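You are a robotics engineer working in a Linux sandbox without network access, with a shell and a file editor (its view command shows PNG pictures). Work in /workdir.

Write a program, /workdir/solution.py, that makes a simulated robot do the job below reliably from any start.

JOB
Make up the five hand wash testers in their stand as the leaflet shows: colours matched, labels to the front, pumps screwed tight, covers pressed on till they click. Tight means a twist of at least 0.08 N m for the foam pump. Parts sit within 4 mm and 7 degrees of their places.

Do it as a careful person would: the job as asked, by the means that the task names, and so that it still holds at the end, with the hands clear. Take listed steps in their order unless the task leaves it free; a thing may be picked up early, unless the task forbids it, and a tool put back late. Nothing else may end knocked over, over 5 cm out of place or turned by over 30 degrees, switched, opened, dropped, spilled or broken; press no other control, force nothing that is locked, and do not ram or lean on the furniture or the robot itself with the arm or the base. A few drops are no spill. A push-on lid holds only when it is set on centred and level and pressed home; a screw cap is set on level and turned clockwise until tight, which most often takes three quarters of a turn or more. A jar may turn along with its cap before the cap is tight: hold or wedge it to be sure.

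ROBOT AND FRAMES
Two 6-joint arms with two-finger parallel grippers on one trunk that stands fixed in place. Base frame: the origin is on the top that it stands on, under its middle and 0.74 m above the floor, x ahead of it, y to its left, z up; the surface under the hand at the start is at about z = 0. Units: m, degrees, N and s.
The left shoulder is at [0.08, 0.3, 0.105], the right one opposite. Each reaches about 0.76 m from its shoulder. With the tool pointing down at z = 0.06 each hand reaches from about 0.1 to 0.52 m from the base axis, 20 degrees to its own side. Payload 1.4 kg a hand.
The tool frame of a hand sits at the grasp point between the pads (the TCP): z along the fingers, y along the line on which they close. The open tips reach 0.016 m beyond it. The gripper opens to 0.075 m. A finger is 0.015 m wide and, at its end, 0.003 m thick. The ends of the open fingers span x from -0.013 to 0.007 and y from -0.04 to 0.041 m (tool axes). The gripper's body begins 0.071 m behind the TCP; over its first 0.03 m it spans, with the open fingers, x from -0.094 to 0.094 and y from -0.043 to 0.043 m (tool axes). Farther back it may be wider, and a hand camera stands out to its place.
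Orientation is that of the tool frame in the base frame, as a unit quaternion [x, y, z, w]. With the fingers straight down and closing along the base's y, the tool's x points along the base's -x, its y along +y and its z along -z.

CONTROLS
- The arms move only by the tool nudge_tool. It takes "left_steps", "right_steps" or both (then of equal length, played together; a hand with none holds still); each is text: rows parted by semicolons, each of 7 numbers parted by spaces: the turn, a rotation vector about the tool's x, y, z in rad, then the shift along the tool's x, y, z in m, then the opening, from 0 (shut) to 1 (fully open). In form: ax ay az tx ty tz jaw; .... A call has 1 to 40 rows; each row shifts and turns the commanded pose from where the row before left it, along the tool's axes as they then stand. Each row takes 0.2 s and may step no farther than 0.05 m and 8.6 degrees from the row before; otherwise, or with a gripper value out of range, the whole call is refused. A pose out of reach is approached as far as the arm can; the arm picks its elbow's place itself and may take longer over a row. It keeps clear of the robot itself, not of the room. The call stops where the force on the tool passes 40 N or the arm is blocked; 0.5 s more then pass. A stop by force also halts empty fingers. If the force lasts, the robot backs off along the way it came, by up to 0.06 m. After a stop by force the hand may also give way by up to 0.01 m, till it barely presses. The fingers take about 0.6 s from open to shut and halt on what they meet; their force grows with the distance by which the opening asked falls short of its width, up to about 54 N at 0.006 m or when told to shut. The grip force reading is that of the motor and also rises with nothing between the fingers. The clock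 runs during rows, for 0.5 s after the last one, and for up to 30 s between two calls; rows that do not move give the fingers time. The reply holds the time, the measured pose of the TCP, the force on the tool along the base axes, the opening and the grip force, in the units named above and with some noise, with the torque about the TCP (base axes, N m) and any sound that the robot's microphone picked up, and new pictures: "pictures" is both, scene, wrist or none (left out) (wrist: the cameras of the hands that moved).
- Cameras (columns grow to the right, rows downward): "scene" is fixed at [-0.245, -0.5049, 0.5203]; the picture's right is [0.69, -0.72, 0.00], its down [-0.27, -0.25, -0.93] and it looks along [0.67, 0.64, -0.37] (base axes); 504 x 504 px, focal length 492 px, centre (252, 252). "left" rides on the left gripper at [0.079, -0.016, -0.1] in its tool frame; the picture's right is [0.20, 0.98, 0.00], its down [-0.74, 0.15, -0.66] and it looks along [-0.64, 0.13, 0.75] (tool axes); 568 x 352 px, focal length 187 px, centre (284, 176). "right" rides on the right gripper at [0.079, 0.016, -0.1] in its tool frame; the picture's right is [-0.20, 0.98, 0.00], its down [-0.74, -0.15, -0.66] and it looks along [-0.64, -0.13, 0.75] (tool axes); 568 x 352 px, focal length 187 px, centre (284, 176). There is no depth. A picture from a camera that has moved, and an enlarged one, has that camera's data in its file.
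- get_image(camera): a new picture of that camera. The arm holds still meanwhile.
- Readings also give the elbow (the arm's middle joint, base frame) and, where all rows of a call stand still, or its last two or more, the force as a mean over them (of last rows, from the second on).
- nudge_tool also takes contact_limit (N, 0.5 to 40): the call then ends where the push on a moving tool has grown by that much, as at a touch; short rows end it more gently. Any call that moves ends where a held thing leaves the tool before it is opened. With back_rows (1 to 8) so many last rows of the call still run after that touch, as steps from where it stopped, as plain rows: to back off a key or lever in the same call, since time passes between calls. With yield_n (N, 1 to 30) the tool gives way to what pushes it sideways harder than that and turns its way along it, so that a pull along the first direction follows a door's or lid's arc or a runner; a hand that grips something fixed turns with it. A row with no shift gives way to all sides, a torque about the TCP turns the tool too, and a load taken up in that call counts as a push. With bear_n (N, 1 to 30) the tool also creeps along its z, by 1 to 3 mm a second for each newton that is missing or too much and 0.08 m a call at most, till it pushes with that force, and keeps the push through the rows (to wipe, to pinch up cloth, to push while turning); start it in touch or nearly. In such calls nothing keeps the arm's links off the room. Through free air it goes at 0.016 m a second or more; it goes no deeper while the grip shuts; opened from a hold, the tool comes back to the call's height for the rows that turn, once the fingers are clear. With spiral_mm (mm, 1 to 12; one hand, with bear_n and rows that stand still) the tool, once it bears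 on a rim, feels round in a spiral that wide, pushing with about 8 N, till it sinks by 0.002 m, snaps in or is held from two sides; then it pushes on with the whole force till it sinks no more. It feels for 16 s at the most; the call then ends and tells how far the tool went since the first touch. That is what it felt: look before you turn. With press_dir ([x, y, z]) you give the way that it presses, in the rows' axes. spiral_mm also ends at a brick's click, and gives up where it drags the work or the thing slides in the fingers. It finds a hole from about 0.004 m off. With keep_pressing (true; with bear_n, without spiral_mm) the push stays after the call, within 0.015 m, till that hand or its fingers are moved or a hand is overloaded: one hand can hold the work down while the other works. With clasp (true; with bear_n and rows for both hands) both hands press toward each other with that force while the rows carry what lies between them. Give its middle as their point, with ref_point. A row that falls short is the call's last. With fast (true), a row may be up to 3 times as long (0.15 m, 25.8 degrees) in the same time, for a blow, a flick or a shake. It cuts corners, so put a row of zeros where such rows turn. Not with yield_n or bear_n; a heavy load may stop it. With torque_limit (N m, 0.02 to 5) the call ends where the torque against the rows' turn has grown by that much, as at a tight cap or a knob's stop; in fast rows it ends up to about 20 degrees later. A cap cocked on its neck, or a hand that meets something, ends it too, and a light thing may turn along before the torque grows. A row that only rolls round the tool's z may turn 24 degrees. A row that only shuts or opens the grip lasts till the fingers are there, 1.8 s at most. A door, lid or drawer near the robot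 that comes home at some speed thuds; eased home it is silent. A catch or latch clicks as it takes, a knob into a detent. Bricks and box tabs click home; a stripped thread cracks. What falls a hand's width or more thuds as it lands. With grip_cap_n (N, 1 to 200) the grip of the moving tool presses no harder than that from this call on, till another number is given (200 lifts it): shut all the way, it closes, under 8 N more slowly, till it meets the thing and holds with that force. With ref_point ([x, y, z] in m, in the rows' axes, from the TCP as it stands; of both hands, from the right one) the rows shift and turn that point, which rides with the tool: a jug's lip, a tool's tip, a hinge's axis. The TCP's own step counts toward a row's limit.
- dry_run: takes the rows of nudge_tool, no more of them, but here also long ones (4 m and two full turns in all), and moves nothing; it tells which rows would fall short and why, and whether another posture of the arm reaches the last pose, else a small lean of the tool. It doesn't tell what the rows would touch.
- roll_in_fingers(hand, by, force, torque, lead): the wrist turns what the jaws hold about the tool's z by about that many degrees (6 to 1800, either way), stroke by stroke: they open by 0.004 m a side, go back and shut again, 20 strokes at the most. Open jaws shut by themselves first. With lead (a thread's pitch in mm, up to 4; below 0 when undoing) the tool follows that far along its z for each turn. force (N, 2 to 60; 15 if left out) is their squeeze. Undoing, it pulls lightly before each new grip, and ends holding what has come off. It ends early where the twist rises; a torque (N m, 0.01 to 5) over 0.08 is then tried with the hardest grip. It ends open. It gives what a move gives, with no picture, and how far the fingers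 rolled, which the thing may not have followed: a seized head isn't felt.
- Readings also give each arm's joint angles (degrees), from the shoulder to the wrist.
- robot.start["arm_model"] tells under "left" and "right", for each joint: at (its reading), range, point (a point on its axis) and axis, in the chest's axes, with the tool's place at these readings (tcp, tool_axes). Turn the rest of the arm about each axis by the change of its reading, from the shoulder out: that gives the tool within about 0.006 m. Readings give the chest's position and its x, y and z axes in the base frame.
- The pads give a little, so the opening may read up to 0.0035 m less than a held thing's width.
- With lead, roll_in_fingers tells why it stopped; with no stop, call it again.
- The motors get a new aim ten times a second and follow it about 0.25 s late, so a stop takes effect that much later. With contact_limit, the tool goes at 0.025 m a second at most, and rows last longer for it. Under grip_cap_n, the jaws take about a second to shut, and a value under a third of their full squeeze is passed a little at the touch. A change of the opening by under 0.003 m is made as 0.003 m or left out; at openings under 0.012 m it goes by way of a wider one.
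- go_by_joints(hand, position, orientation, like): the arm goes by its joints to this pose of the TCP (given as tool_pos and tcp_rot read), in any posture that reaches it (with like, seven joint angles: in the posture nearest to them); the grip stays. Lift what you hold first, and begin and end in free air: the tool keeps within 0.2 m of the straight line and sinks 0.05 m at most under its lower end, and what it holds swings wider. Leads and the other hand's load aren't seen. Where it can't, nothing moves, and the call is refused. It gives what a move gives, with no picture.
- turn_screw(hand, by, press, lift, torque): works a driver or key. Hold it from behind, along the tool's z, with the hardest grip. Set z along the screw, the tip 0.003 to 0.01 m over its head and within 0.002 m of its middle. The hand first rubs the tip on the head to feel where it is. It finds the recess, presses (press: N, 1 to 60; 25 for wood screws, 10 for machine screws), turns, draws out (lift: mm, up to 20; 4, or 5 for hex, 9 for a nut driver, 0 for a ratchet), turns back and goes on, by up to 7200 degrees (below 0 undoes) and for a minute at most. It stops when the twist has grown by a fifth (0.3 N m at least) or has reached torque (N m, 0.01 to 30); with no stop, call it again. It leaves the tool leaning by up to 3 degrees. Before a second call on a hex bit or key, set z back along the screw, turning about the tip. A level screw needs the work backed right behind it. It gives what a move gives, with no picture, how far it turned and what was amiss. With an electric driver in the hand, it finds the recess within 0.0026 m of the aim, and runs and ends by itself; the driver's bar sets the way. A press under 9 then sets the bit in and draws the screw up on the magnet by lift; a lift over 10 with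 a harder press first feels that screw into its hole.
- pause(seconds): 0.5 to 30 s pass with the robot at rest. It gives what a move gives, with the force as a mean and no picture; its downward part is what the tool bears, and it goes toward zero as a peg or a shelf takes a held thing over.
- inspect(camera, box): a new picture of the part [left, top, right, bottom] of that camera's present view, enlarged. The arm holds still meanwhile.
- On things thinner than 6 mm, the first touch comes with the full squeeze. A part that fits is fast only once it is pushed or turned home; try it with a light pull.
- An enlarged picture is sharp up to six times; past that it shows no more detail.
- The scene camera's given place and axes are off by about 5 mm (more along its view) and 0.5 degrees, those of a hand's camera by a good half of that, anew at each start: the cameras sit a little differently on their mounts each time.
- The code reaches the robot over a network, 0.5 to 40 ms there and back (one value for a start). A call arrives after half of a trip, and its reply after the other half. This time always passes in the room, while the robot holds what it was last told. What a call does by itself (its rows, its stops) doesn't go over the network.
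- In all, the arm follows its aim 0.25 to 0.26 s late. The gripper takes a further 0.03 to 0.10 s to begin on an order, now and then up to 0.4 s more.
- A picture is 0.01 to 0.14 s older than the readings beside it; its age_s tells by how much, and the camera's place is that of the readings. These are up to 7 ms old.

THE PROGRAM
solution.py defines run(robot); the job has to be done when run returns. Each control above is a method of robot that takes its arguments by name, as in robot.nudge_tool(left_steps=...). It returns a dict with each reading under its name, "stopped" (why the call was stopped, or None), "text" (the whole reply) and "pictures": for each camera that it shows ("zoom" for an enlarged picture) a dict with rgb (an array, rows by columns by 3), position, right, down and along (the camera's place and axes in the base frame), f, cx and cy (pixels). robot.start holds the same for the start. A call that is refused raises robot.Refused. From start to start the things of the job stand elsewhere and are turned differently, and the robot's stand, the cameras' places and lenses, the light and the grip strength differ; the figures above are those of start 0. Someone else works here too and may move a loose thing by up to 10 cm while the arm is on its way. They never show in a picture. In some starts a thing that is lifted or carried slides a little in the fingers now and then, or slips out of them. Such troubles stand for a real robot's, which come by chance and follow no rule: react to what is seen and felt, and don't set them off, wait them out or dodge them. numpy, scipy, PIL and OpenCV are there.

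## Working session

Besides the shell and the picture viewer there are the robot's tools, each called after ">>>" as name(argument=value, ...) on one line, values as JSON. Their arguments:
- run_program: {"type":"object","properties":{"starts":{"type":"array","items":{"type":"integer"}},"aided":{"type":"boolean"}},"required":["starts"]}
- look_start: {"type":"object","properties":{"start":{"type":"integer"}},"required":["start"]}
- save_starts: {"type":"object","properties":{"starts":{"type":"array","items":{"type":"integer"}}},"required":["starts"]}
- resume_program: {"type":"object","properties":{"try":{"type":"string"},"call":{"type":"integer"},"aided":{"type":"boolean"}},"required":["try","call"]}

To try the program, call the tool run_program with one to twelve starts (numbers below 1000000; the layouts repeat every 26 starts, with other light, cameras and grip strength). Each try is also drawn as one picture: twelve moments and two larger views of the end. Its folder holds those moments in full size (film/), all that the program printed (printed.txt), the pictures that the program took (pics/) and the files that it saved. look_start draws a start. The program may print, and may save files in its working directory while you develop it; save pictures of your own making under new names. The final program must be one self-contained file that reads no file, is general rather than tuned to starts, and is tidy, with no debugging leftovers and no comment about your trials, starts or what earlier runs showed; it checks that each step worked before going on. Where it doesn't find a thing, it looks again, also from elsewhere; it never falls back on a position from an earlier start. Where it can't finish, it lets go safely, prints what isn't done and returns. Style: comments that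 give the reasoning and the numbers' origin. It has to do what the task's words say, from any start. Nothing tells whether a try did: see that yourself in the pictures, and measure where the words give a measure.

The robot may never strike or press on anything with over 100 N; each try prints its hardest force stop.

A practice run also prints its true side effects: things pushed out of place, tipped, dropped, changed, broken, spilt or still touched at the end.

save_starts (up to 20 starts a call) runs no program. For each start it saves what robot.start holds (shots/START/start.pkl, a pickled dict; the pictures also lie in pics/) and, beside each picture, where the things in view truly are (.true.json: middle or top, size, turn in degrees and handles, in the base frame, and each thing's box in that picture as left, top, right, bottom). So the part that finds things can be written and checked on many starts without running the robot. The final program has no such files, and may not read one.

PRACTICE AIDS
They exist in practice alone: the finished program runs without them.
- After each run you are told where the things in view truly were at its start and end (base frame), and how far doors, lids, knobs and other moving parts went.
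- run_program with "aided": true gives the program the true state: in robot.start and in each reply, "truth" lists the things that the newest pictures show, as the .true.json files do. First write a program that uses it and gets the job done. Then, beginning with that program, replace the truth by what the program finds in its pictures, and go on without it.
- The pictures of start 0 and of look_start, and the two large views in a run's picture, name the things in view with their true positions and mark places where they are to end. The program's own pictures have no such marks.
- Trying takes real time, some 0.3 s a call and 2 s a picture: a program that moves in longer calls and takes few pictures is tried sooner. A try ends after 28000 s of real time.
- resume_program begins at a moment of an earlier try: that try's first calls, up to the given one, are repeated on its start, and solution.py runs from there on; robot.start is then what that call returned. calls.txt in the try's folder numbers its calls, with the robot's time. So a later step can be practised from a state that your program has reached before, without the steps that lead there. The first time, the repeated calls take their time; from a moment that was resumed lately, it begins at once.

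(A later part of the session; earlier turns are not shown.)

```bash
cd /workdir && cat src/40_chain.py src/50_belief.py src/60_arm.py
```

```text
# ---------------------------------------------------------------- kinematics

REAL_JOINTS = [0, 1, 3, 4, 5, 6]    # the third of the seven readings is a dummy


def turns(axis, angles):
    """Rotation matrices about one axis for an array of angles."""
    K = np.cross(np.eye(3), axis)
    a = np.asarray(angles)[..., None, None]
    return np.eye(3) + np.sin(a) * K + (1 - np.cos(a)) * (K @ K)


def spin(R, v):
    return (R @ np.asarray(v)[..., None])[..., 0]


def angle_about(axis, a, b):
    """The turn about axis that brings a in line with b."""
    return np.arctan2(np.cross(a, b) @ axis, (a * b).sum(-1) - (a @ axis) * (b @ axis))


class Chain:
    """One arm's geometry as the robot describes it. All methods take whole arrays of poses."""

    def __init__(self, model, chest):
        self.at = np.radians(model["at"])[REAL_JOINTS]
        self.low, self.high = np.radians(model["range"])[REAL_JOINTS].T
        self.points = np.array(model["point"])[REAL_JOINTS] + chest
        self.axes = np.array([unit(a) for a in np.array(model["axis"])[REAL_JOINTS]])
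        self.home = pose(np.add(model["tcp"], chest), rot(rotvec(np.array(model["tool_axes"]).T)))
        # The last two axes cross in the plane of the arm, which allows a solution in closed form.
        self.wrist = self.points[5] + self.axes[5] * ((self.points[4] - self.points[5]) @ self.axes[5])
        # A straight elbow and a wrist turned square to the arm lose a freedom: keep well short of both.
        straight = self.at[2] - angle_about(self.axes[1], *np.diff(self.points[1:4], axis=0))
        self.low[2] = straight + 15 * DEG
        self.low[4] += 12 * DEG
        self.high[4] -= 12 * DEG

    def links(self, q):
        """How each link has moved from where the model shows it."""
        T = np.zeros(q.shape + (4, 4))
        for i in range(6):
            R = turns(self.axes[i], q[..., i] - self.at[i])
            T[..., i, :3, :3], T[..., i, :3, 3], T[..., i, 3, 3] = R, self.points[i] - R @ self.points[i], 1
            if i:
                T[..., i, :, :] = T[..., i - 1, :, :] @ T[..., i, :, :]
        return T

    def forward(self, q):
        return self.links(q)[..., 5, :, :] @ self.home

    def screws(self, q, about=np.zeros(3)):
        """Shift of the point `about` and turn of the hand for a unit turn of each joint (6 by 6)."""
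        T = self.links(q)
        axes = spin(T[:, :3, :3], self.axes)
        points = spin(T[:, :3, :3], self.points) + T[:, :3, 3]
        return np.vstack([np.cross(axes, about - points).T, axes.T])

    def solve(self, T):
        """Joint angles, elbow up, for tool poses; not a number where a pose is too far off."""
        (p1, p2, p3, p4, _, _), (a1, a2, _, _, a5, a6) = self.points, self.axes
        D = T @ inverse(self.home)
        wrist = D[..., :3, :3] @ self.wrist + D[..., :3, 3]
        t1 = angle_about(a1, self.wrist - p1, wrist - p1)
        back = turns(a1, -t1)
        R = back @ D[..., :3, :3]
        side, across = a2 @ a6, a2 @ np.cross(a5, a6)
        t5 = (np.arcsin(np.clip((R @ a6) @ a2, -1, 1)) - math.asin(side)) * np.sign(across)
        R5 = turns(a5, t5)
        pitch = angle_about(a2, R5 @ a6, R @ a6)
        t6 = angle_about(a6, a2 @ R, a2 @ R5)
        reach = spin(back, wrist - p1) + p1 - turns(a2, pitch) @ (self.wrist - p4) - p2
        upper, fore = p3 - p2, p4 - p3
        bend = ((reach ** 2).sum(-1) - upper @ upper - fore @ fore) / (2 * size(upper) * size(fore))
        t3 = np.arccos(np.where(np.abs(bend) < 1, bend, np.nan)) - angle_about(a2, upper, fore)
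        t2 = angle_about(a2, upper + turns(a2, t3) @ fore, reach)
        return self.at + np.stack([t1, t2, t3, wrap(pitch - t2 - t3), t5, t6], -1)

    def room(self, q):
        """How far the tightest joint is from its end; below 0 where there is no solution."""
        return np.nan_to_num(np.minimum(q - self.low, self.high - q).min(-1), nan=-1.0)
# ---------------------------------------------------------------- what is believed

class Thing:
    """Something with a place. It rides on its parent: a hand, the stand, a bottle or nothing."""

    def __init__(self, shape, state=None, parent=None, colour=None, name=None):
        self.shape, self.state, self.parent, self.colour, self.name = shape, state, parent, colour, name
        self.slot, self.found = None, False

    @property
    def frame(self):
        return self.state if self.parent is None else self.parent.frame @ self.state

    def adjust(self, state, step):
        self.state = twisted(state, step)

    def motion(self, n):
        """How it moves (shift at the base origin, turn) with each of the filter's n numbers."""
        M = np.zeros((6, n)) if self.parent is None else self.parent.motion(n)
        if self.slot is not None:
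            M[:, self.slot] = own_axes(self.frame)
        return M


class Part(Thing):
    """A bottle, pump or cover, which is to end at `seat` in the frame of `base`.

    `facing` sums up the signs that a bottle's label is on its -y face.
    """

    def __init__(self, kind, colour, base):
        super().__init__(kind.shape, np.eye(4), colour=colour, name=f"{colour} {kind.name}")
        self.kind, self.base, self.facing = kind, base, 0.0
        self.seat = pose((POCKET_X[colour] * (kind is BOTTLES), 0, kind.seat))
        self.origin, self.fast, self.given_up, self.turns = None, False, False, 0

    @property
    def goal(self):
        return self.base.frame @ self.seat

    @property
    def placed(self):
        """Whether it is on its base, a bottle with its label to the front."""
        return self.found and self.parent is self.base and (self.kind.round or self.state[0, 0] > 0.9)

    @property
    def upright(self):
        return lean_of(self.frame) < 25 * DEG


class Belief:
    """One Kalman filter over all that is known only roughly: cameras, joints and things.

    The readings are degrees off and the pockets leave under a millimetre, so every picture is used to
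    correct the arm that took it as well as the things that it shows.
    """

    def __init__(self):
        self.P, self.members = np.zeros((0, 0)), []

    def admit(self, member, sigmas):
        member.slot = slice(len(self.P), len(self.P) + len(sigmas))
        self.P = block_diag(self.P, np.diag(np.square(sigmas)))
        self.members.append(member)
        return member

    def put(self, thing, frame, parent=None):
        """Starts a thing afresh at a place; doubt() then says how well that is known."""
        thing.parent, thing.state = parent, frame if parent is None else inverse(parent.frame) @ frame
        self.P[thing.slot, :] = self.P[:, thing.slot] = 0

    def attach(self, thing, parent):
        """Lets a thing ride on another parent from now on, and keeps all that is known of its place."""
        n, frame = len(self.P), thing.frame
        F = np.eye(n)
        F[thing.slot] = np.linalg.solve(own_axes(frame), thing.motion(n) - (parent.motion(n) if parent else 0))
        self.P = F @ self.P @ F.T
        thing.parent, thing.state = parent, inverse(parent.frame) @ frame if parent else frame

    def doubt(self, thing, shift_mm, turn_deg, axes=None):
        """Adds doubt along and about the axes of the frame `axes`; by default upright ones at its middle."""
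        T = thing.frame
        axes = pose(place(T, thing.shape.middle)) if axes is None else axes
        sigmas = np.r_[np.multiply(shift_mm, MM), np.multiply(turn_deg, DEG)]
        M = np.linalg.solve(own_axes(T), own_axes(axes)) * sigmas
        self.P[thing.slot, thing.slot] += M @ M.T

    def save(self):
        return self.P.copy(), [(m, m.state, getattr(m, "parent", None)) for m in self.members]

    def restore(self, saved):
        self.P = saved[0].copy()
        for member, state, parent in saved[1]:
            member.parent = parent
            member.adjust(state, np.zeros(member.slot.stop - member.slot.start))

    def fit(self, pictures, things, blockers, start=None):
        """Moves the belief until the things' outlines lie on the pictures' edges.

        `start` is a first guess at the correction. Returns for each thing how many outline points
        should show, and at how many of them an edge was found.
        """
        n, before = len(self.P), [m.state for m in self.members]
        total, first_reach, dropped, P = np.zeros(n) if start is None else start, {}, set(), self.P
        for narrowing in (1, 0.45, 0.2, 0) if start is None else (0.45, 0.3, 0.2, 0):
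            for member, state in zip(self.members, before):
                member.adjust(state, total[member.slot])
            groups = []
            for picture in pictures:
                lens = picture.follow_camera(n)
                for thing in things:
                    group = Edges(picture, thing, blockers, thing.motion(n) - lens)
                    if len(group.pull):
                        key = (picture, thing)
                        group.search(max(3, round(narrowing * first_reach.setdefault(key, group.spread(self.P)))))
                        group.used = key not in dropped
                        groups.append(group)
            step = np.zeros(n)
            for patience in (3, 1.5, 1, 1):
                A, b = np.zeros((n, n)), np.zeros(n)
                for group in groups:
                    if group.used:
                        weighted = group.pull.T * group.weights(step, patience)
                        A += group.motion.T @ (weighted @ group.pull) @ group.motion
                        b += group.motion.T @ (weighted @ group.offset)
                P = np.linalg.solve(np.eye(n) + self.P @ A, self.P)
                step = P @ (b + A @ total) - total
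            total = total + step
            # What still finds few edges is elsewhere or hidden, and must not pull at the rest.
            if narrowing < 0.3:
                dropped = {(g.picture, g.thing) for g in groups if g.matched(step).mean() < 0.3}
        for member, state in zip(self.members, before):
            member.adjust(state, total[member.slot])
        self.P = (P + P.T) / 2
        for picture in pictures:
            picture.follow_camera(n)
        support = {thing: np.zeros(2) for thing in things}
        for group in groups:
            support[group.thing] += len(group.pull), group.matched(step).sum()
        return support


class Edges:
    """One thing's outline in one picture, and the edges found near it."""

    def __init__(self, picture, thing, blockers, motion):
        self.picture, self.thing, self.motion = picture, thing, motion
        self.pieces = outline(picture, thing, blockers + picture.screens)
        points = np.vstack([np.zeros((0, 3))] + [piece[1] for piece in self.pieces])
        normals = np.vstack([np.zeros((0, 2))] + [piece[2] for piece in self.pieces])
        pixels, depth = picture.project(points)
        along = np.c_[normals * picture.f, -((pixels - picture.centre) * normals).sum(1)] / depth[:, None]
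        along = along @ picture.frame[:3, :3].T
        self.pull = np.c_[along, np.cross(points, along)]
        # Edges are found to 0.35 px and the shapes are good to 0.2 mm.
        self.noise = np.hypot(0.35, (0.2 * MM + picture.unsure) * picture.f / depth)

    def spread(self, P):
        """How far from the outline (px) its edges may lie, by what is not yet known."""
        variance = ((self.pull @ (self.motion @ P @ self.motion.T)) * self.pull).sum(1)
        return min(2.5 * math.sqrt(np.percentile(variance + self.noise ** 2, 75)) + 2, 40)

    def search(self, reach):
        found = [self.picture.find_edges(self.picture.project(points)[0], normals, look, reach)
                 for look, points, normals in self.pieces]
        self.reach = reach
        self.offset, clear = (np.concatenate(column) for column in zip(*found))
        self.clear = clear > 0.35

    def misfit(self, step):
        return np.abs(self.offset - self.pull @ (self.motion @ step))

    def weights(self, step, patience):
        scale = patience * np.maximum(1.5 * self.noise, self.reach / 6)
        # Neighbouring points err alike, so a whole outline counts as some 25 measurements.
        return self.clear / (1 + (self.misfit(step) / scale) ** 2) ** 2 / self.noise ** 2 * min(1, 25 / len(self.noise))

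    def matched(self, step):
        return self.clear & (self.misfit(step) < 2.5 * self.noise)
# ---------------------------------------------------------------- an arm

# Measured on the arms, shoulder to wrist: the joints' springs (N m / rad), how far friction leaves each
# short of its aim, and the play between its motor, which is read, and its link.
STIFFNESS = np.array([80.0, 80.0, 80.0, 10.0, 10.0, 10.0])
DEADBAND = np.array([0.4, 0.68, 0.62, 0.66, 0.55, 0.5]) * DEG
PLAY = np.array([0.15, 0.05, 0.04, 0.04, 0.12, 0.09]) * DEG
# How far the readings are off for good, and how far that wanders with the posture.
OFFSET = np.array([0.8, 0.8, 0.8, 3.5, 3.5, 3.5]) * DEG
SLACK = np.array([0.1, 0.1, 0.1, 0.18, 0.18, 0.18]) * DEG
ROW_SHIFT, ROW_TURN = 0.033, 7.2 * DEG    # a row may take 0.05 m and 8.6 degrees; the rest is for the lead


class Stopped(Trouble):
    """The robot ended a move early."""


class Arm:
    """One arm. The poses it is given and tells are true ones, as far as the filter knows them.

    Its state in the filter: six joint offsets, six slacks that fade as it moves, and a shift.
    """

    def __init__(self, robot, side, belief, lens_frame):
        self.robot, self.side, self.belief = robot, side, belief
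        self.chain = Chain(robot.start["arm_model"][side], np.array(robot.start["chest position"]))
        self.state, self.q, self.play = np.zeros(15), self.chain.at.copy(), np.zeros(6)
        self.sag = np.zeros(6)
        self.opening, self.held, self.sounds = FULL_OPENING, None, ""
        belief.admit(self, np.r_[OFFSET, SLACK, [3 * MM] * 3])
        self.fingers = [Thing(finger_shape(s), parent=self) for s in (1, -1)]
        self.limbs = [self.limb(k) for k in (1, 2, 3)]
        self.read(robot.start)
        self.aim, self.aim_known = self.q, False
        self.lens = belief.admit(Thing(LENS, inverse(self.frame) @ lens_frame, self), [2.5 * MM] * 3 + [0.3 * DEG] * 3)
        self.body = self.fingers + self.limbs + [self.lens, Thing(HAND, np.eye(4), self)]

    def limb(self, k):
        """The link after joint k as a rod, 45 mm in radius."""
        a, b = self.chain.points[k:k + 2]
        limb = Thing(Shape([turned(None, (-40, 45), (size(b - a) / MM + 40, 45))]))
        across = np.cross(UP, unit(b - a))
        limb.link, limb.home = k, pose(a, rot(unit(across) * math.acos(unit(b - a)[2])))
        return limb

    # ---- where it is

    def adjust(self, state, step):
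        self.state = state + step
        self.offsets = self.state[:6] + self.state[6:12]
        self.angles = self.q + self.offsets - PLAY * self.play
        # Whatever the offsets, the hand starts within millimetres of where it is read.
        at_start = self.chain.forward(self.chain.at + self.state[:6])[:3, 3]
        self.shift = self.state[12:] + self.chain.home[:3, 3] - at_start
        self.frame, self.rates = shifted(self.chain.forward(self.angles), self.shift), None

    def motion(self, n):
        if self.rates is None:
            screws = self.chain.screws(self.angles, -self.shift)
            at_start = self.chain.screws(self.chain.at + self.state[:6], self.chain.home[:3, 3])
            self.rates = np.hstack([screws - np.eye(6, 3) @ at_start[:3], screws, np.eye(6, 3)])
        M = np.zeros((6, n))
        M[:, self.slot] = self.rates
        return M

    def read(self, reply):
        self.reply = reply
        # The angles come rounded to 0.1 degrees; the pose, good to 0.1 mm, sharpens them.
        q = np.radians(self.reading("joint angles"))[REAL_JOINTS]
        told = pose(self.reading("tool_pos"), from_quaternion(self.reading("tcp_rot")))
        weight = 1 / np.array([0.1 * MM] * 3 + [0.06 * DEG] * 3)
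        J = self.chain.screws(q, told[:3, 3]) * weight[:, None]
        q += np.linalg.solve(J.T @ J + np.eye(6) / (0.04 * DEG) ** 2, J.T @ (weight * gap(self.chain.forward(q), told)))
        turn, self.q = q - self.q, q
        self.play = np.clip(self.play + turn / (0.25 * DEG), -1, 1)
        keep = 0.98 * np.exp(-np.abs(turn).sum() / (40 * DEG) - np.minimum(np.abs(turn) / (3 * DEG), 0.1))
        slack, P = np.arange(6, 12) + self.slot.start, self.belief.P
        P[slack, :] *= keep[:, None]
        P[:, slack] *= keep
        P[slack, slack] += SLACK ** 2 * (1 - keep ** 2)
        P[slack - 6, slack - 6] += (SLACK / 4) ** 2 * (1 - keep ** 2)
        self.adjust(self.state * np.r_[np.ones(6), keep, np.ones(3)], 0)
        self.width = self.reading("width")
        for finger, side in zip(self.fingers, (1, -1)):
            finger.state = pose((0, side * self.width / 2, 0))
        links = self.chain.links(self.angles)
        for limb in self.limbs:
            limb.state = shifted(links[limb.link] @ limb.home, self.shift)

    def reading(self, name):
        return self.reply[f"{self.side}_{name}"]

    def solve(self, T):
        """The readings at which the hand truly has these poses."""
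        return self.chain.solve(shifted(T, -self.shift)) - self.offsets

    def forward(self, q):
        return shifted(self.chain.forward(q + self.offsets), self.shift)

    def balls(self, q, opening):
        """Balls that fill hand and forearm, for an array of readings and openings: (poses, balls, 4)."""
        hand = np.tile(HAND_BALLS[:, :4], (len(q), 1, 1))
        hand[..., 1] += HAND_BALLS[:, 4] * np.reshape(opening, (-1, 1)) / 2
        hand[:, -1, :3] += self.lens.state[:3, 3]
        links = shifted(self.chain.links(q + self.offsets), self.shift)
        p = self.chain.points
        arm = [carried(links[:, k], np.r_[point, 0.045][None])
               for k, point in ((2, p[2]), (2, (p[2] + p[3]) / 2), (2, p[3]), (3, p[4]))]
        return np.concatenate([carried(links[:, 5] @ self.chain.home, hand)] + arm, 1)

    # ---- how it moves

    def send(self, aims, **options):
        """Plays one row for each set of joint aims, or several where one would be too long."""
        path = [self.aim]
        for aim in aims:
            step = gap(*self.chain.forward(np.array([path[-1], aim])))
            path.extend(np.linspace(path[-1], aim, 2 + int(max(size(step[:3]) / 0.047, size(step[3:]) / (8.3 * DEG))))[1:])
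        for first in range(0, len(path) - 1, 40):
            stretch = np.array(path[first:first + 41])
            poses = self.chain.forward(stretch)
            rows = "; ".join(" ".join(f"{v:.6f}" for v in (*rotvec(D[:3, :3]), *D[:3, 3], self.opening / FULL_OPENING))
                             for D in np.linalg.inv(poses[:-1]) @ poses[1:])
            self.read(self.robot.nudge_tool(**{f"{self.side}_steps": rows}, pictures="none", **options))
            self.aim, stopped = stretch[-1], self.reply["stopped"]
            self.sounds += "".join(line for line in self.reply["text"].splitlines() if line.startswith("heard"))
            if stopped:
                self.aim, self.aim_known = self.q, False
                raise Stopped(f"the {self.side} arm stopped: {stopped}")
            if self.held and self.empty:
                raise Trouble(f"the {self.held.name} has slipped out")

    @property
    def empty(self):
        """Whether the fingers are nearer together than any part is wide where it can be held."""
        return self.width < 14 * MM

    def learn_aim(self):
        """Rows count from the last aim, which is not told. A move by joints to where it is sets it."""
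        if not self.aim_known:
            here, T = self.q, self.chain.forward(self.q)
            try:
                self.read(self.robot.go_by_joints(hand=self.side, position=T[:3, 3].tolist(),
                                                  orientation=to_quaternion(T[:3, :3]).tolist()))
                self.aim, self.aim_known = here, True
            except self.robot.Refused:
                self.aim = here

    def rows(self, path, pace):
        """A path through joint readings, cut into rows of even speed."""
        fine = np.vstack([np.linspace(a, b, 8, endpoint=False) for a, b in zip(path, path[1:])] + [path[-1]])
        poses = self.chain.forward(fine)
        shift = np.linalg.norm(np.diff(poses[:, :3, 3], axis=0), axis=1) / ROW_SHIFT
        turn = np.linalg.norm(np.diff(poses[:, :3, :3], axis=0), axis=(1, 2)) / math.sqrt(2) / ROW_TURN
        run = np.r_[0, np.cumsum(np.maximum(shift, turn))] / pace
        marks = np.linspace(0, run[-1], math.ceil(run[-1] + 1e-6) + 1)
        return np.array([np.interp(marks, run, joint) for joint in fine.T]).T

    def follow(self, path, pace=1.0, free=True):
        """Runs along joint readings, each aim leading by the joint's deadband, and rests without strain.

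        What the joints then miss by in free air is partly the arm's weight, and is allowed for next time.
        """
        if self.chain.room(np.array(path)).min() < -1 * DEG:
            raise Trouble(f"a pose is out of the {self.side} arm's reach")
        self.learn_aim()
        rows = self.rows(np.vstack([self.q, path]), pace)
        aims = rows[1:] + np.clip(np.diff(rows, axis=0) / (0.1 * DEG), -1, 1) * DEADBAND
        self.send(np.clip(np.vstack([aims, aims[-1], aims[-1], rows[-1]]) + self.sag, self.chain.low, self.chain.high))
        if free:
            ran = np.abs(rows[-1] - rows[max(len(rows) - 4, 0)]) > 0.3 * DEG
            self.sag = np.clip(self.sag + 0.3 * ran * (rows[-1] - self.q), -1.5 * DEG, 1.5 * DEG)

    def line(self, goal, pace=1.0, free=True):
        """Goes straight to a pose."""
        step = gap(self.frame, goal)
        shares = np.linspace(0, 1, 2 + int(size(step[:3]) / (10 * MM) + size(step[3:]) / (4 * DEG)))[1:]
        path = self.solve(np.array([moved(self.frame, step * share) for share in shares]))
        # A motor has to cross its play before the link follows.
        way = np.clip((path[-1] + self.offsets - self.angles) / (0.1 * DEG), -1, 1)
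        self.follow(path + PLAY * np.where(np.abs(way) == 1, way, self.play), pace, free)

    def settle(self, goal, tolerance, point=(0, 0, 0)):
        """Corrects until a point (tool frame) is within the tolerance of where the goal puts it."""
        for _ in range(5):
            miss = size(place(goal, point) - place(self.frame, point)) + 0.02 * size(gap(self.frame, goal)[3:])
            if miss < tolerance:
                break
            self.line(goal)

    def jaws(self, opening, force=None):
        """Opens or shuts at rest; the fingers need about a second."""
        self.opening = opening
        self.send(np.tile(self.aim, (5, 1)), **({"grip_cap_n": force} if force else {}))
```

```bash
cd /workdir && cat src/70_search.py src/75_world.py src/85_survey.py
```

```text
# ---------------------------------------------------------------- finding things

TOP = np.stack(np.meshgrid(np.arange(0.02, 0.74, 0.006), np.arange(-0.5, 0.62, 0.006), [0.0]), -1).reshape(-1, 3)
COMPASS = ring(0, 1000, n=3)[:, :2]


def paint_of(thing):
    return thing.colour or "wood"


def look_up(image, pixels):
    """The image's values at the pixels; not a number outside it."""
    x, y = np.round(pixels).astype(int).T
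    inside = (x >= 0) & (y >= 0) & (x < image.shape[1]) & (y < image.shape[0])
    return np.where(inside, image[y * inside, x * inside], np.nan).T


def unexplained(picture, look, known):
    """Where the picture shows a paint that none of the known things accounts for."""
    share = picture.share(look).copy()
    for thing in known:
        if paint_of(thing) == look:
            for solid in thing.shape.solids:
                pixels, depth = picture.project(place(thing.frame, solid.coarse))
                if depth.min() > 0.015:
                    hull = cv2.convexHull(np.round(pixels).astype(np.int32))
                    cv2.fillConvexPoly(share, hull, 0)
                    cv2.polylines(share, [hull], True, 0, 3)
    return share


def outline_score(picture, share, shape, frames, tolerance):
    """For each frame: along how much of the painted outline there is paint just inside and none outside."""
    corners = np.vstack([s.coarse for s in shape.solids if s.look in ("own", "wood")])
    corners = corners[ConvexHull(corners).vertices]
    pixels, depth = picture.project(corners @ frames[:, :3, :3].transpose(0, 2, 1) + frames[:, None, :3, 3])
    ends = np.take_along_axis(pixels, (pixels @ COMPASS.T).argmax(1)[..., None], 1)
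    sides = np.roll(ends, -1, 1) - ends
    length = np.linalg.norm(sides, axis=2) + 1e-6
    out = sides[..., ::-1] * (1, -1) / length[..., None]
    out *= np.maximum(tolerance * picture.f / np.maximum(depth.mean(1), 0.03), 2)[:, None, None]
    score = 0
    for part in (1 / 6, 1 / 2, 5 / 6):
        middle = np.clip(ends + part * sides, -1e4, 1e4)
        score = score + np.nan_to_num(look_up(share, middle - out) * (1 - look_up(share, middle + out))) / 3
    return (score * length).sum(1) / length.sum(1) * (depth.min(1) > 0.015)


def guesses(thing, postures, pictures, known, tolerance, count=3):
    """The likeliest places on the top for a thing in one of the postures (frames over the origin)."""
    shares = [unexplained(picture, paint_of(thing), known) for picture in pictures]
    painted = next(s for s in thing.shape.solids if s.look in ("own", "wood"))
    heart = TOP + place(postures[0], painted.centre)[2] * UP
    votes = 0
    for picture, share in zip(pictures, shares):
        pixels, depth = picture.project(heart)
        # Closing the gaps keeps labels and holes from outvoting the paint round them.
        filled = cv2.morphologyEx(cv2.blur(share, (3, 3)), cv2.MORPH_CLOSE, np.ones((15, 15)))
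        votes = votes + np.nan_to_num(look_up(filled, np.clip(pixels, -1e4, 1e4))) * (depth > 0.015)
    cells = np.argsort(-votes)[:min(1500, 16000 // len(postures))]
    cells = TOP[cells[votes[cells] > 0.5]]
    if not len(cells):
        return []
    centred = shifted(postures, -(postures @ np.r_[painted.centre, 1])[:, :3] * (1, 1, 0))
    frames = shifted(np.broadcast_to(centred, (len(cells),) + centred.shape), cells[:, None]).reshape(-1, 4, 4)
    score = sum(outline_score(p, share, thing.shape, frames, tolerance) ** 2 for p, share in zip(pictures, shares))
    best = []
    while len(best) < count and score.max() > 0.1:
        best.append(frames[score.argmax()])
        alike = np.abs((frames[:, :3, :3] * best[-1][:3, :3]).sum(1)).min(1) > 0.85
        score[alike & (np.linalg.norm(frames[:, :3, 3] - best[-1][:3, 3], axis=1) < 0.02)] = 0
    return best


def coarse_correction(belief, picture, things):
    """A first guess for a camera that may be degrees off: the best of many draws from the belief."""
    n = len(belief.P)
    values, vectors = np.linalg.eigh(belief.P)
    draws = np.random.default_rng(0).normal(size=(4000, n)) * np.sqrt(np.maximum(values, 0)) @ vectors.T
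    lens, score = picture.follow_camera(n), 0
    for thing in things:
        twists = draws @ (thing.motion(n) - lens).T
        frames = np.tile(thing.frame, (len(draws), 1, 1))
        frames[:, :3] += np.cross(twists[:, 3:, None], thing.frame[None, :3], axis=1)
        frames[:, :3, 3] += twists[:, :3]
        score = score + outline_score(picture, picture.share(paint_of(thing)), thing.shape, frames, 8 * MM) * thing.shape.radius
    return draws[np.argmax(score)]
# ---------------------------------------------------------------- the work top as seen

TURN_ABOUT = standing(0, 0, 0, math.pi)


def patch(xs, y, zs):
    return np.array([(x, y, z) for x in xs for z in zs]) * MM


class World:
    """The robot, the things of the job, and all looking at them."""

    def __init__(self, robot):
        self.robot, self.belief = robot, Belief()
        first = robot.start["pictures"]
        self.balance = {name: grey_balance(data["rgb"]) for name, data in first.items()}
        self.whole = {name: Picture(data, None, 1) for name, data in first.items()}
        lenses = {name: picture.frame for name, picture in self.whole.items()}
        self.camera = self.belief.admit(Thing(None, lenses["scene"]), [5 * MM, 5 * MM, 8 * MM] + [0.5 * DEG] * 3)
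        self.arms = [Arm(robot, side, self.belief, lenses[side]) for side in ("left", "right")]
        self.stand, self.rack = Thing(STAND, np.eye(4), name="stand"), Thing(RACK, np.eye(4), name="rack")
        self.stand.facing = 0.0
        self.bottles = [Part(BOTTLES, colour, self.stand) for colour in COLOURS]
        self.pumps = [Part(PUMPS, bottle.colour, bottle) for bottle in self.bottles]
        self.covers = [Part(COVERS, pump.colour, pump) for pump in self.pumps]
        self.parts = self.bottles + self.covers + self.pumps
        self.things = [self.belief.admit(thing, np.zeros(6)) for thing in [self.stand, self.rack] + self.parts]

    def known(self, but=None):
        return [thing for thing in self.things if thing.found and thing is not but]

    def lay(self, thing, frame, shift_mm, turn_deg):
        """Takes a thing to rest by itself at about this place. Only a pump can rest at various slants."""
        self.belief.put(thing, frame)
        self.belief.doubt(thing, (shift_mm, shift_mm, 0.2), (0.15, 0.15, turn_deg))
        if thing.shape is PUMP:
            slant = (1, 1, 0) if thing.upright else (0, 7, 0)
            self.belief.doubt(thing, (0.5, 0.5, 0.5), slant, thing.frame @ pose(thing.kind.grip))
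        thing.found = True

    def lose(self, part):
        self.belief.attach(part, None)
        part.found = part.fast = False

    def allow_for_touches(self, wanted=None):
        """Any touch can shift the stand a little, and the part that a hand is after."""
        self.belief.doubt(self.stand, (0.4, 0.4, 0.01), (0.01, 0.01, 0.15))
        if wanted and wanted.parent is None:
            self.belief.doubt(wanted, (1, 1, 0.02), (0.02, 0.02, 1.5))

    # ---- pictures

    def shoot(self, arm=None, focus=None):
        """A picture from a hand or from the scene camera; with a focus, enlarged to just hold these points."""
        name, camera = (arm.side, arm.lens) if arm else ("scene", self.camera)
        if focus is None:
            data = self.robot.get_image(camera=name)["pictures"][name]
        else:
            whole = self.whole[name]
            whole.frame = camera.frame
            pixels = np.clip(whole.project(focus)[0], 0, whole.extent)
            half = whole.extent / 2 * np.clip(1.15 * (np.ptp(pixels, axis=0) / whole.extent).max(), 1 / 6, 0.9)
            middle = np.clip((pixels.max(0) + pixels.min(0)) / 2, half, whole.extent - half)
            box = np.round(np.r_[middle - half, middle + half]).astype(int).tolist()
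            data = self.robot.inspect(camera=name, box=box)["pictures"]["zoom"]
        return self.develop(data, name, camera)

    def develop(self, data, name, camera):
        picture = Picture(data, camera, self.balance[name])
        picture.frame, picture.replies = camera.frame, [arm.reply for arm in self.arms]
        picture.screens = [thing for arm in self.arms for thing in arm.body if thing is not camera]
        return picture

    def recall(self, picture):
        """Sets the arms, in the belief, as they stood for an earlier picture."""
        for arm, reply in zip(self.arms, picture.replies):
            if reply is not arm.reply:
                arm.read(reply)
        picture.frame = picture.camera.frame

    def fit(self, *pictures):
        """Corrects the belief by pictures of one moment and tells how well each thing's outline was met.

        If little fits, the first one's camera may be far off and is searched for; if that fails too,
        the pictures are not used.
        """
        things, saved = self.known(), self.belief.save()
        for search in (False, True):
            start = coarse_correction(self.belief, pictures[0], things) if search else None
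            support = self.belief.fit(pictures, things, things, start)
            if share_met(sum(support.values(), np.zeros(2))) > 0.3:
                for picture in pictures:
                    self.read_faces(picture)
                return support
            self.belief.restore(saved)
        for picture in pictures:
            picture.frame = picture.camera.frame
        return {thing: counts * (1, 0) for thing, counts in support.items()}

    def read_faces(self, picture):
        """Weighs up which side has the stand's tags and which side of each bottle has its label."""
        for thing in [self.stand] + self.bottles:
            if thing.found:
                for sign, frame in ((1, thing.frame), (-1, thing.frame @ TURN_ABOUT)):
                    thing.facing += sign * self.front_sign(picture, thing, frame)
                if thing.facing < 0:
                    self.turn_about(thing)

    def paint_at(self, picture, points, look, but):
        """The paint's share at those of the points that are in view."""
        pixels, depth = picture.project(points)
        free = picture.shows(pixels, depth) & ~hidden(picture.frame[:3, 3], points, self.known(but) + picture.screens)
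        return look_up(picture.share(look), pixels[free])

    def front_sign(self, picture, thing, frame):
        """Above 0 if the -y face, with the thing at frame, looks like a front; below 0 if it looks plain."""
        to_eye = picture.frame[:3, 3] - place(frame, thing.shape.middle + (0, thing.shape.low[1], 0))
        if unit(to_eye) @ frame[:3, 1] > -0.2:
            return 0.0

        def seen(points, look):
            return self.paint_at(picture, place(frame, points), look, but=thing)

        if thing is self.stand:
            tags = [patch(x / MM + np.arange(-20, 21, 8), -34.8, (11, 23)) for x in POCKET_X.values()]
            painted = sum(seen(tag, colour).sum() for tag, colour in zip(tags, COLOURS))
            return (painted - seen(np.vstack(tags), "wood").sum()) / 30
        # Paint above and below the label shows that nothing unknown hides the face.
        border, label = (seen(patch(range(-14, 15, 7), -15.3, zs), thing.colour) for zs in ((22, 68), (36, 44, 52, 60)))
        return (1 - 2 * label).sum() / 20 if len(border) >= 3 and border.mean() > 0.6 else 0.0

    def turn_about(self, thing):
        """Swaps a thing's front and back in the belief; its outline, and what rides on it, stay put."""
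        for rider in self.things:
            if rider.parent is thing:
                rider.state = TURN_ABOUT @ rider.state
        thing.state, thing.facing = thing.state @ TURN_ABOUT, -thing.facing
        signs = np.array([-1, -1, 1, -1, -1, 1])
        self.belief.P[thing.slot, :] *= signs[:, None]
        self.belief.P[:, thing.slot] *= signs

    # ---- searching

    def try_places(self, thing, frames, pictures, shift_mm=5, turn_deg=8):
        """Fits the thing from each of the frames. Returns the best share of its outline met, and where."""
        saved, was_found, best = self.belief.save(), thing.found, (0.0, None)
        for frame in frames:
            self.lay(thing, frame, shift_mm, turn_deg)
            share = share_met(self.belief.fit(pictures, [thing], self.known())[thing])
            best = max(best, (share, thing.frame), key=lambda pair: pair[0])
            self.belief.restore(saved)
        thing.found = was_found
        return best

    def best_place(self, part, pictures, every_way=True):
        """Searches the whole top for a part, the proper way up first."""
        best = (0.0, None)
        for k, rest in enumerate(part.kind.rests):
            if k == 0 or (every_way and best[0] < 0.7):
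                postures = yaws(rest, 15) if k else rest[None] if part.kind.round else yaws(rest, 20, 180)
                frames = guesses(part, postures, pictures, self.known(but=part), 5 * MM)
                best = max(best, self.try_places(part, frames, pictures), key=lambda pair: pair[0])
        return best

    def find(self, part, pictures, least, every_way=True):
        """Takes the best place for a part, if at least that share of its outline is met there."""
        share, frame = self.best_place(part, pictures, every_way)
        if share > least:
            self.lay(part, frame, 2.5, 4)
            part.facing = 0.0

    def vacant(self, part, picture):
        """Whether the picture has a clear view of the part's place, and none of its paint is there."""
        body = next(s for s in part.shape.solids if s.look == "own")
        points = place(part.frame, body.centre + 0.7 * (body.coarse - body.centre))
        paint = self.paint_at(picture, points, part.colour, but=part)
        return len(paint) > 0.7 * len(points) and paint.mean() < 0.15

    def follow_up(self, picture, support, wanted):
        """Looks anew for loose parts that are not where they were; more readily for the wanted one."""
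        for part in self.parts:
            if part.found and part.parent is None:
                share = share_met(support[part], 5)
                gone = share < 0.3 and support[part][0] > 8 and self.vacant(part, picture)
                if gone or (part is wanted and share < 0.55):
                    still = [picture.still()]
                    better, frame = max(self.try_places(part, [part.frame], still, 5, 10), self.best_place(part, still),
                                        key=lambda pair: pair[0])
                    if better > max(0.45, share + 0.1):
                        self.lay(part, frame, 3, 5)
                        part.facing = 0.0
                        self.belief.fit([picture], [part], self.known())
                    elif gone or (share < 0.25 and support[part][0] > 10):
                        part.found = False

    def find_stand(self, pictures):
        """Finds the stand in the picture that shows it best. That may be from a camera still degrees off."""
        self.stand.found, saved, best = False, self.belief.save(), (0.0, None, None)
        for picture in pictures:
            self.recall(picture)
            before = self.belief.save()
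            for frame in guesses(self.stand, yaws(np.eye(4), 6, 180), [picture], [], 10 * MM, count=2):
                self.lay(self.stand, frame, 20, 6)
                counts = self.belief.fit([picture], [self.stand], self.known())[self.stand]
                best = max(best, (share_met(counts, 100), self.belief.save(), picture), key=lambda triple: triple[0])
                self.belief.restore(before)
                picture.frame = picture.camera.frame
        self.stand.found = best[0] > 0.4
        if self.stand.found:
            self.recall(best[2])
            self.stand.facing = 0.0
        self.belief.restore(best[1] if self.stand.found else saved)

    def count_pockets(self, pictures):
        """A stand that is taken to be one pocket farther along also fits fairly well: tries both ways."""
        here = self.stand.frame
        frames = [here @ pose((k * POCKET_PITCH, 0, 0)) for k in (0, -1, 1)]
        frame = self.try_places(self.stand, frames, pictures, 2, 0.5)[1]
        if size(gap(here, frame)[:3]) > POCKET_PITCH / 2:
            self.lay(self.stand, frame, 3, 1)
            self.stand.facing = 0.0

    def find_rack(self, pictures):
        """The rack lies along the pumps that hang in it; any of its five holes may be empty."""
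        spots = np.array([p.frame[:3, 3] for p in self.pumps if p.found and p.upright and p.parent is None])
        if len(spots) >= 2:
            spots *= (1, 1, 0)
            along = np.linalg.svd(spots - spots.mean(0))[2][0]
            centres = [spots[0] + along * k * RACK_PITCH for k in range(-2, 3)]
            frames = [standing(*c, math.atan2(along[1], along[0])) for c in centres
                      if np.abs((spots - c) @ along).max() < 2.5 * RACK_PITCH]
            share, frame = self.try_places(self.rack, frames, pictures, 3, 1.5)
            if share > 0.25:
                self.lay(self.rack, frame, 2, 1)


def share_met(counts, discount=15):
    """The share of an outline that was met by edges; a short outline counts for less."""
    return counts[1] / (counts[0] + discount)
# ---------------------------------------------------------------- looking round

# Left hand's x, y, z, heading and tilt; mirrored for the right. They lie above all the parts, see the whole
# top between them, and turn the wrist enough to tell its joints' offsets apart.
LOOKOUTS = [(0.24, 0.24, 0.23, 0, 0), (0.35, 0.27, 0.3, -120, -30), (0.3, 0.03, 0.28, 40, -30), (0.2, 0.03, 0.3, 0, -20)]
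MORE_LOOKOUTS = [(0.38, 0.3, 0.22, 0, 20), (0.2, 0.3, 0.25, 90, -30), (0.36, 0.08, 0.24, -90, -10), (0.3, 0.2, 0.28, -150, -10)]
PARKED = (0.21, 0.30, 0.30, 0, 40)


def lookout(arm, x, y, z, heading, tilt):
    sign = 1 if arm.side == "left" else -1
    return eased(arm, tool_pose((x, sign * y, z), sign * heading * DEG, tilt * DEG))


class Surveyor:
    """Moves the arms about to find the things."""

    def __init__(self, robot):
        self.world = World(robot)
        self.planner = Planner(self.world)
        self.belief, self.arms = self.world.belief, self.world.arms

    def travel(self, arm, q):
        for other in self.arms:
            if other is not arm:
                self.park(other)
        arm.follow(self.planner.route(arm, q))

    def park(self, arm):
        q = lookout(arm, *PARKED)
        if np.abs(q - arm.q).max() > 25 * DEG:
            arm.follow(self.planner.route(arm, q))

    def first_survey(self):
        world = self.world
        first = world.robot.start["pictures"]
        pictures = [world.develop(first["scene"], "scene", world.camera)]
        for arm in self.arms:
            # The fingers' outline tells where the camera sits on the hand.
            pictures.append(world.develop(first[arm.side], arm.side, arm.lens))
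            self.belief.fit(pictures[-1:], arm.fingers, [])
        for arm in self.arms:
            arm.follow([eased(arm, shifted(arm.frame, (-0.02, 0, 0.09))), lookout(arm, *PARKED)])
        for arm in self.arms:
            for view in LOOKOUTS:
                self.travel(arm, lookout(arm, *view))
                pictures.append(world.shoot(arm))
        pictures.append(world.shoot())
        world.find_stand(pictures[3:])
        # What is plain to see comes first, so that a doubtful match can't take another part's paint.
        for least, every_way in ((0.6, False), (0.55, True), (0.4, True), (None, None)):
            stills = []
            for picture in pictures:
                world.recall(picture)
                world.fit(picture)
                stills.append(picture.still())
            world.count_pockets(stills)
            for part in world.parts:
                if least and not part.found:
                    world.find(part, stills, least, every_way)
            if least and not world.rack.found:
                world.find_rack(stills)
        self.planner.fence_in()
        return stills

    def look_round(self):
        """Looks from one place after another until no part is missing and each bottle's front is known."""
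        world, stills = self.world, []

        def open_questions():
            return [part for part in world.parts if not part.given_up
                    and (not part.found or (part.kind is BOTTLES and part.facing < 1.5))]

        if not open_questions():
            return
        near = open_questions()[0].frame[:3, 3]
        views = [(arm, lookout(arm, *view)) for view in LOOKOUTS + MORE_LOOKOUTS for arm in self.arms]
        views.sort(key=lambda view: (view[0].side == "left") != (near[1] > 0))
        for arm, q in [(None, None)] + [(arm, None) for arm in self.arms] + views:
            if q is not None:
                self.travel(arm, q)
            picture = world.shoot(arm)
            world.fit(picture)
            stills.append(picture.still())
            for part in open_questions():
                if not part.found and len(stills) > 2:
                    world.find(part, stills, 0.58 - 0.012 * len(stills))
                    if part.found:
                        for still in stills:
                            world.read_faces(still)
            if not open_questions():
                return
        for part in open_questions():
            part.given_up = True
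```

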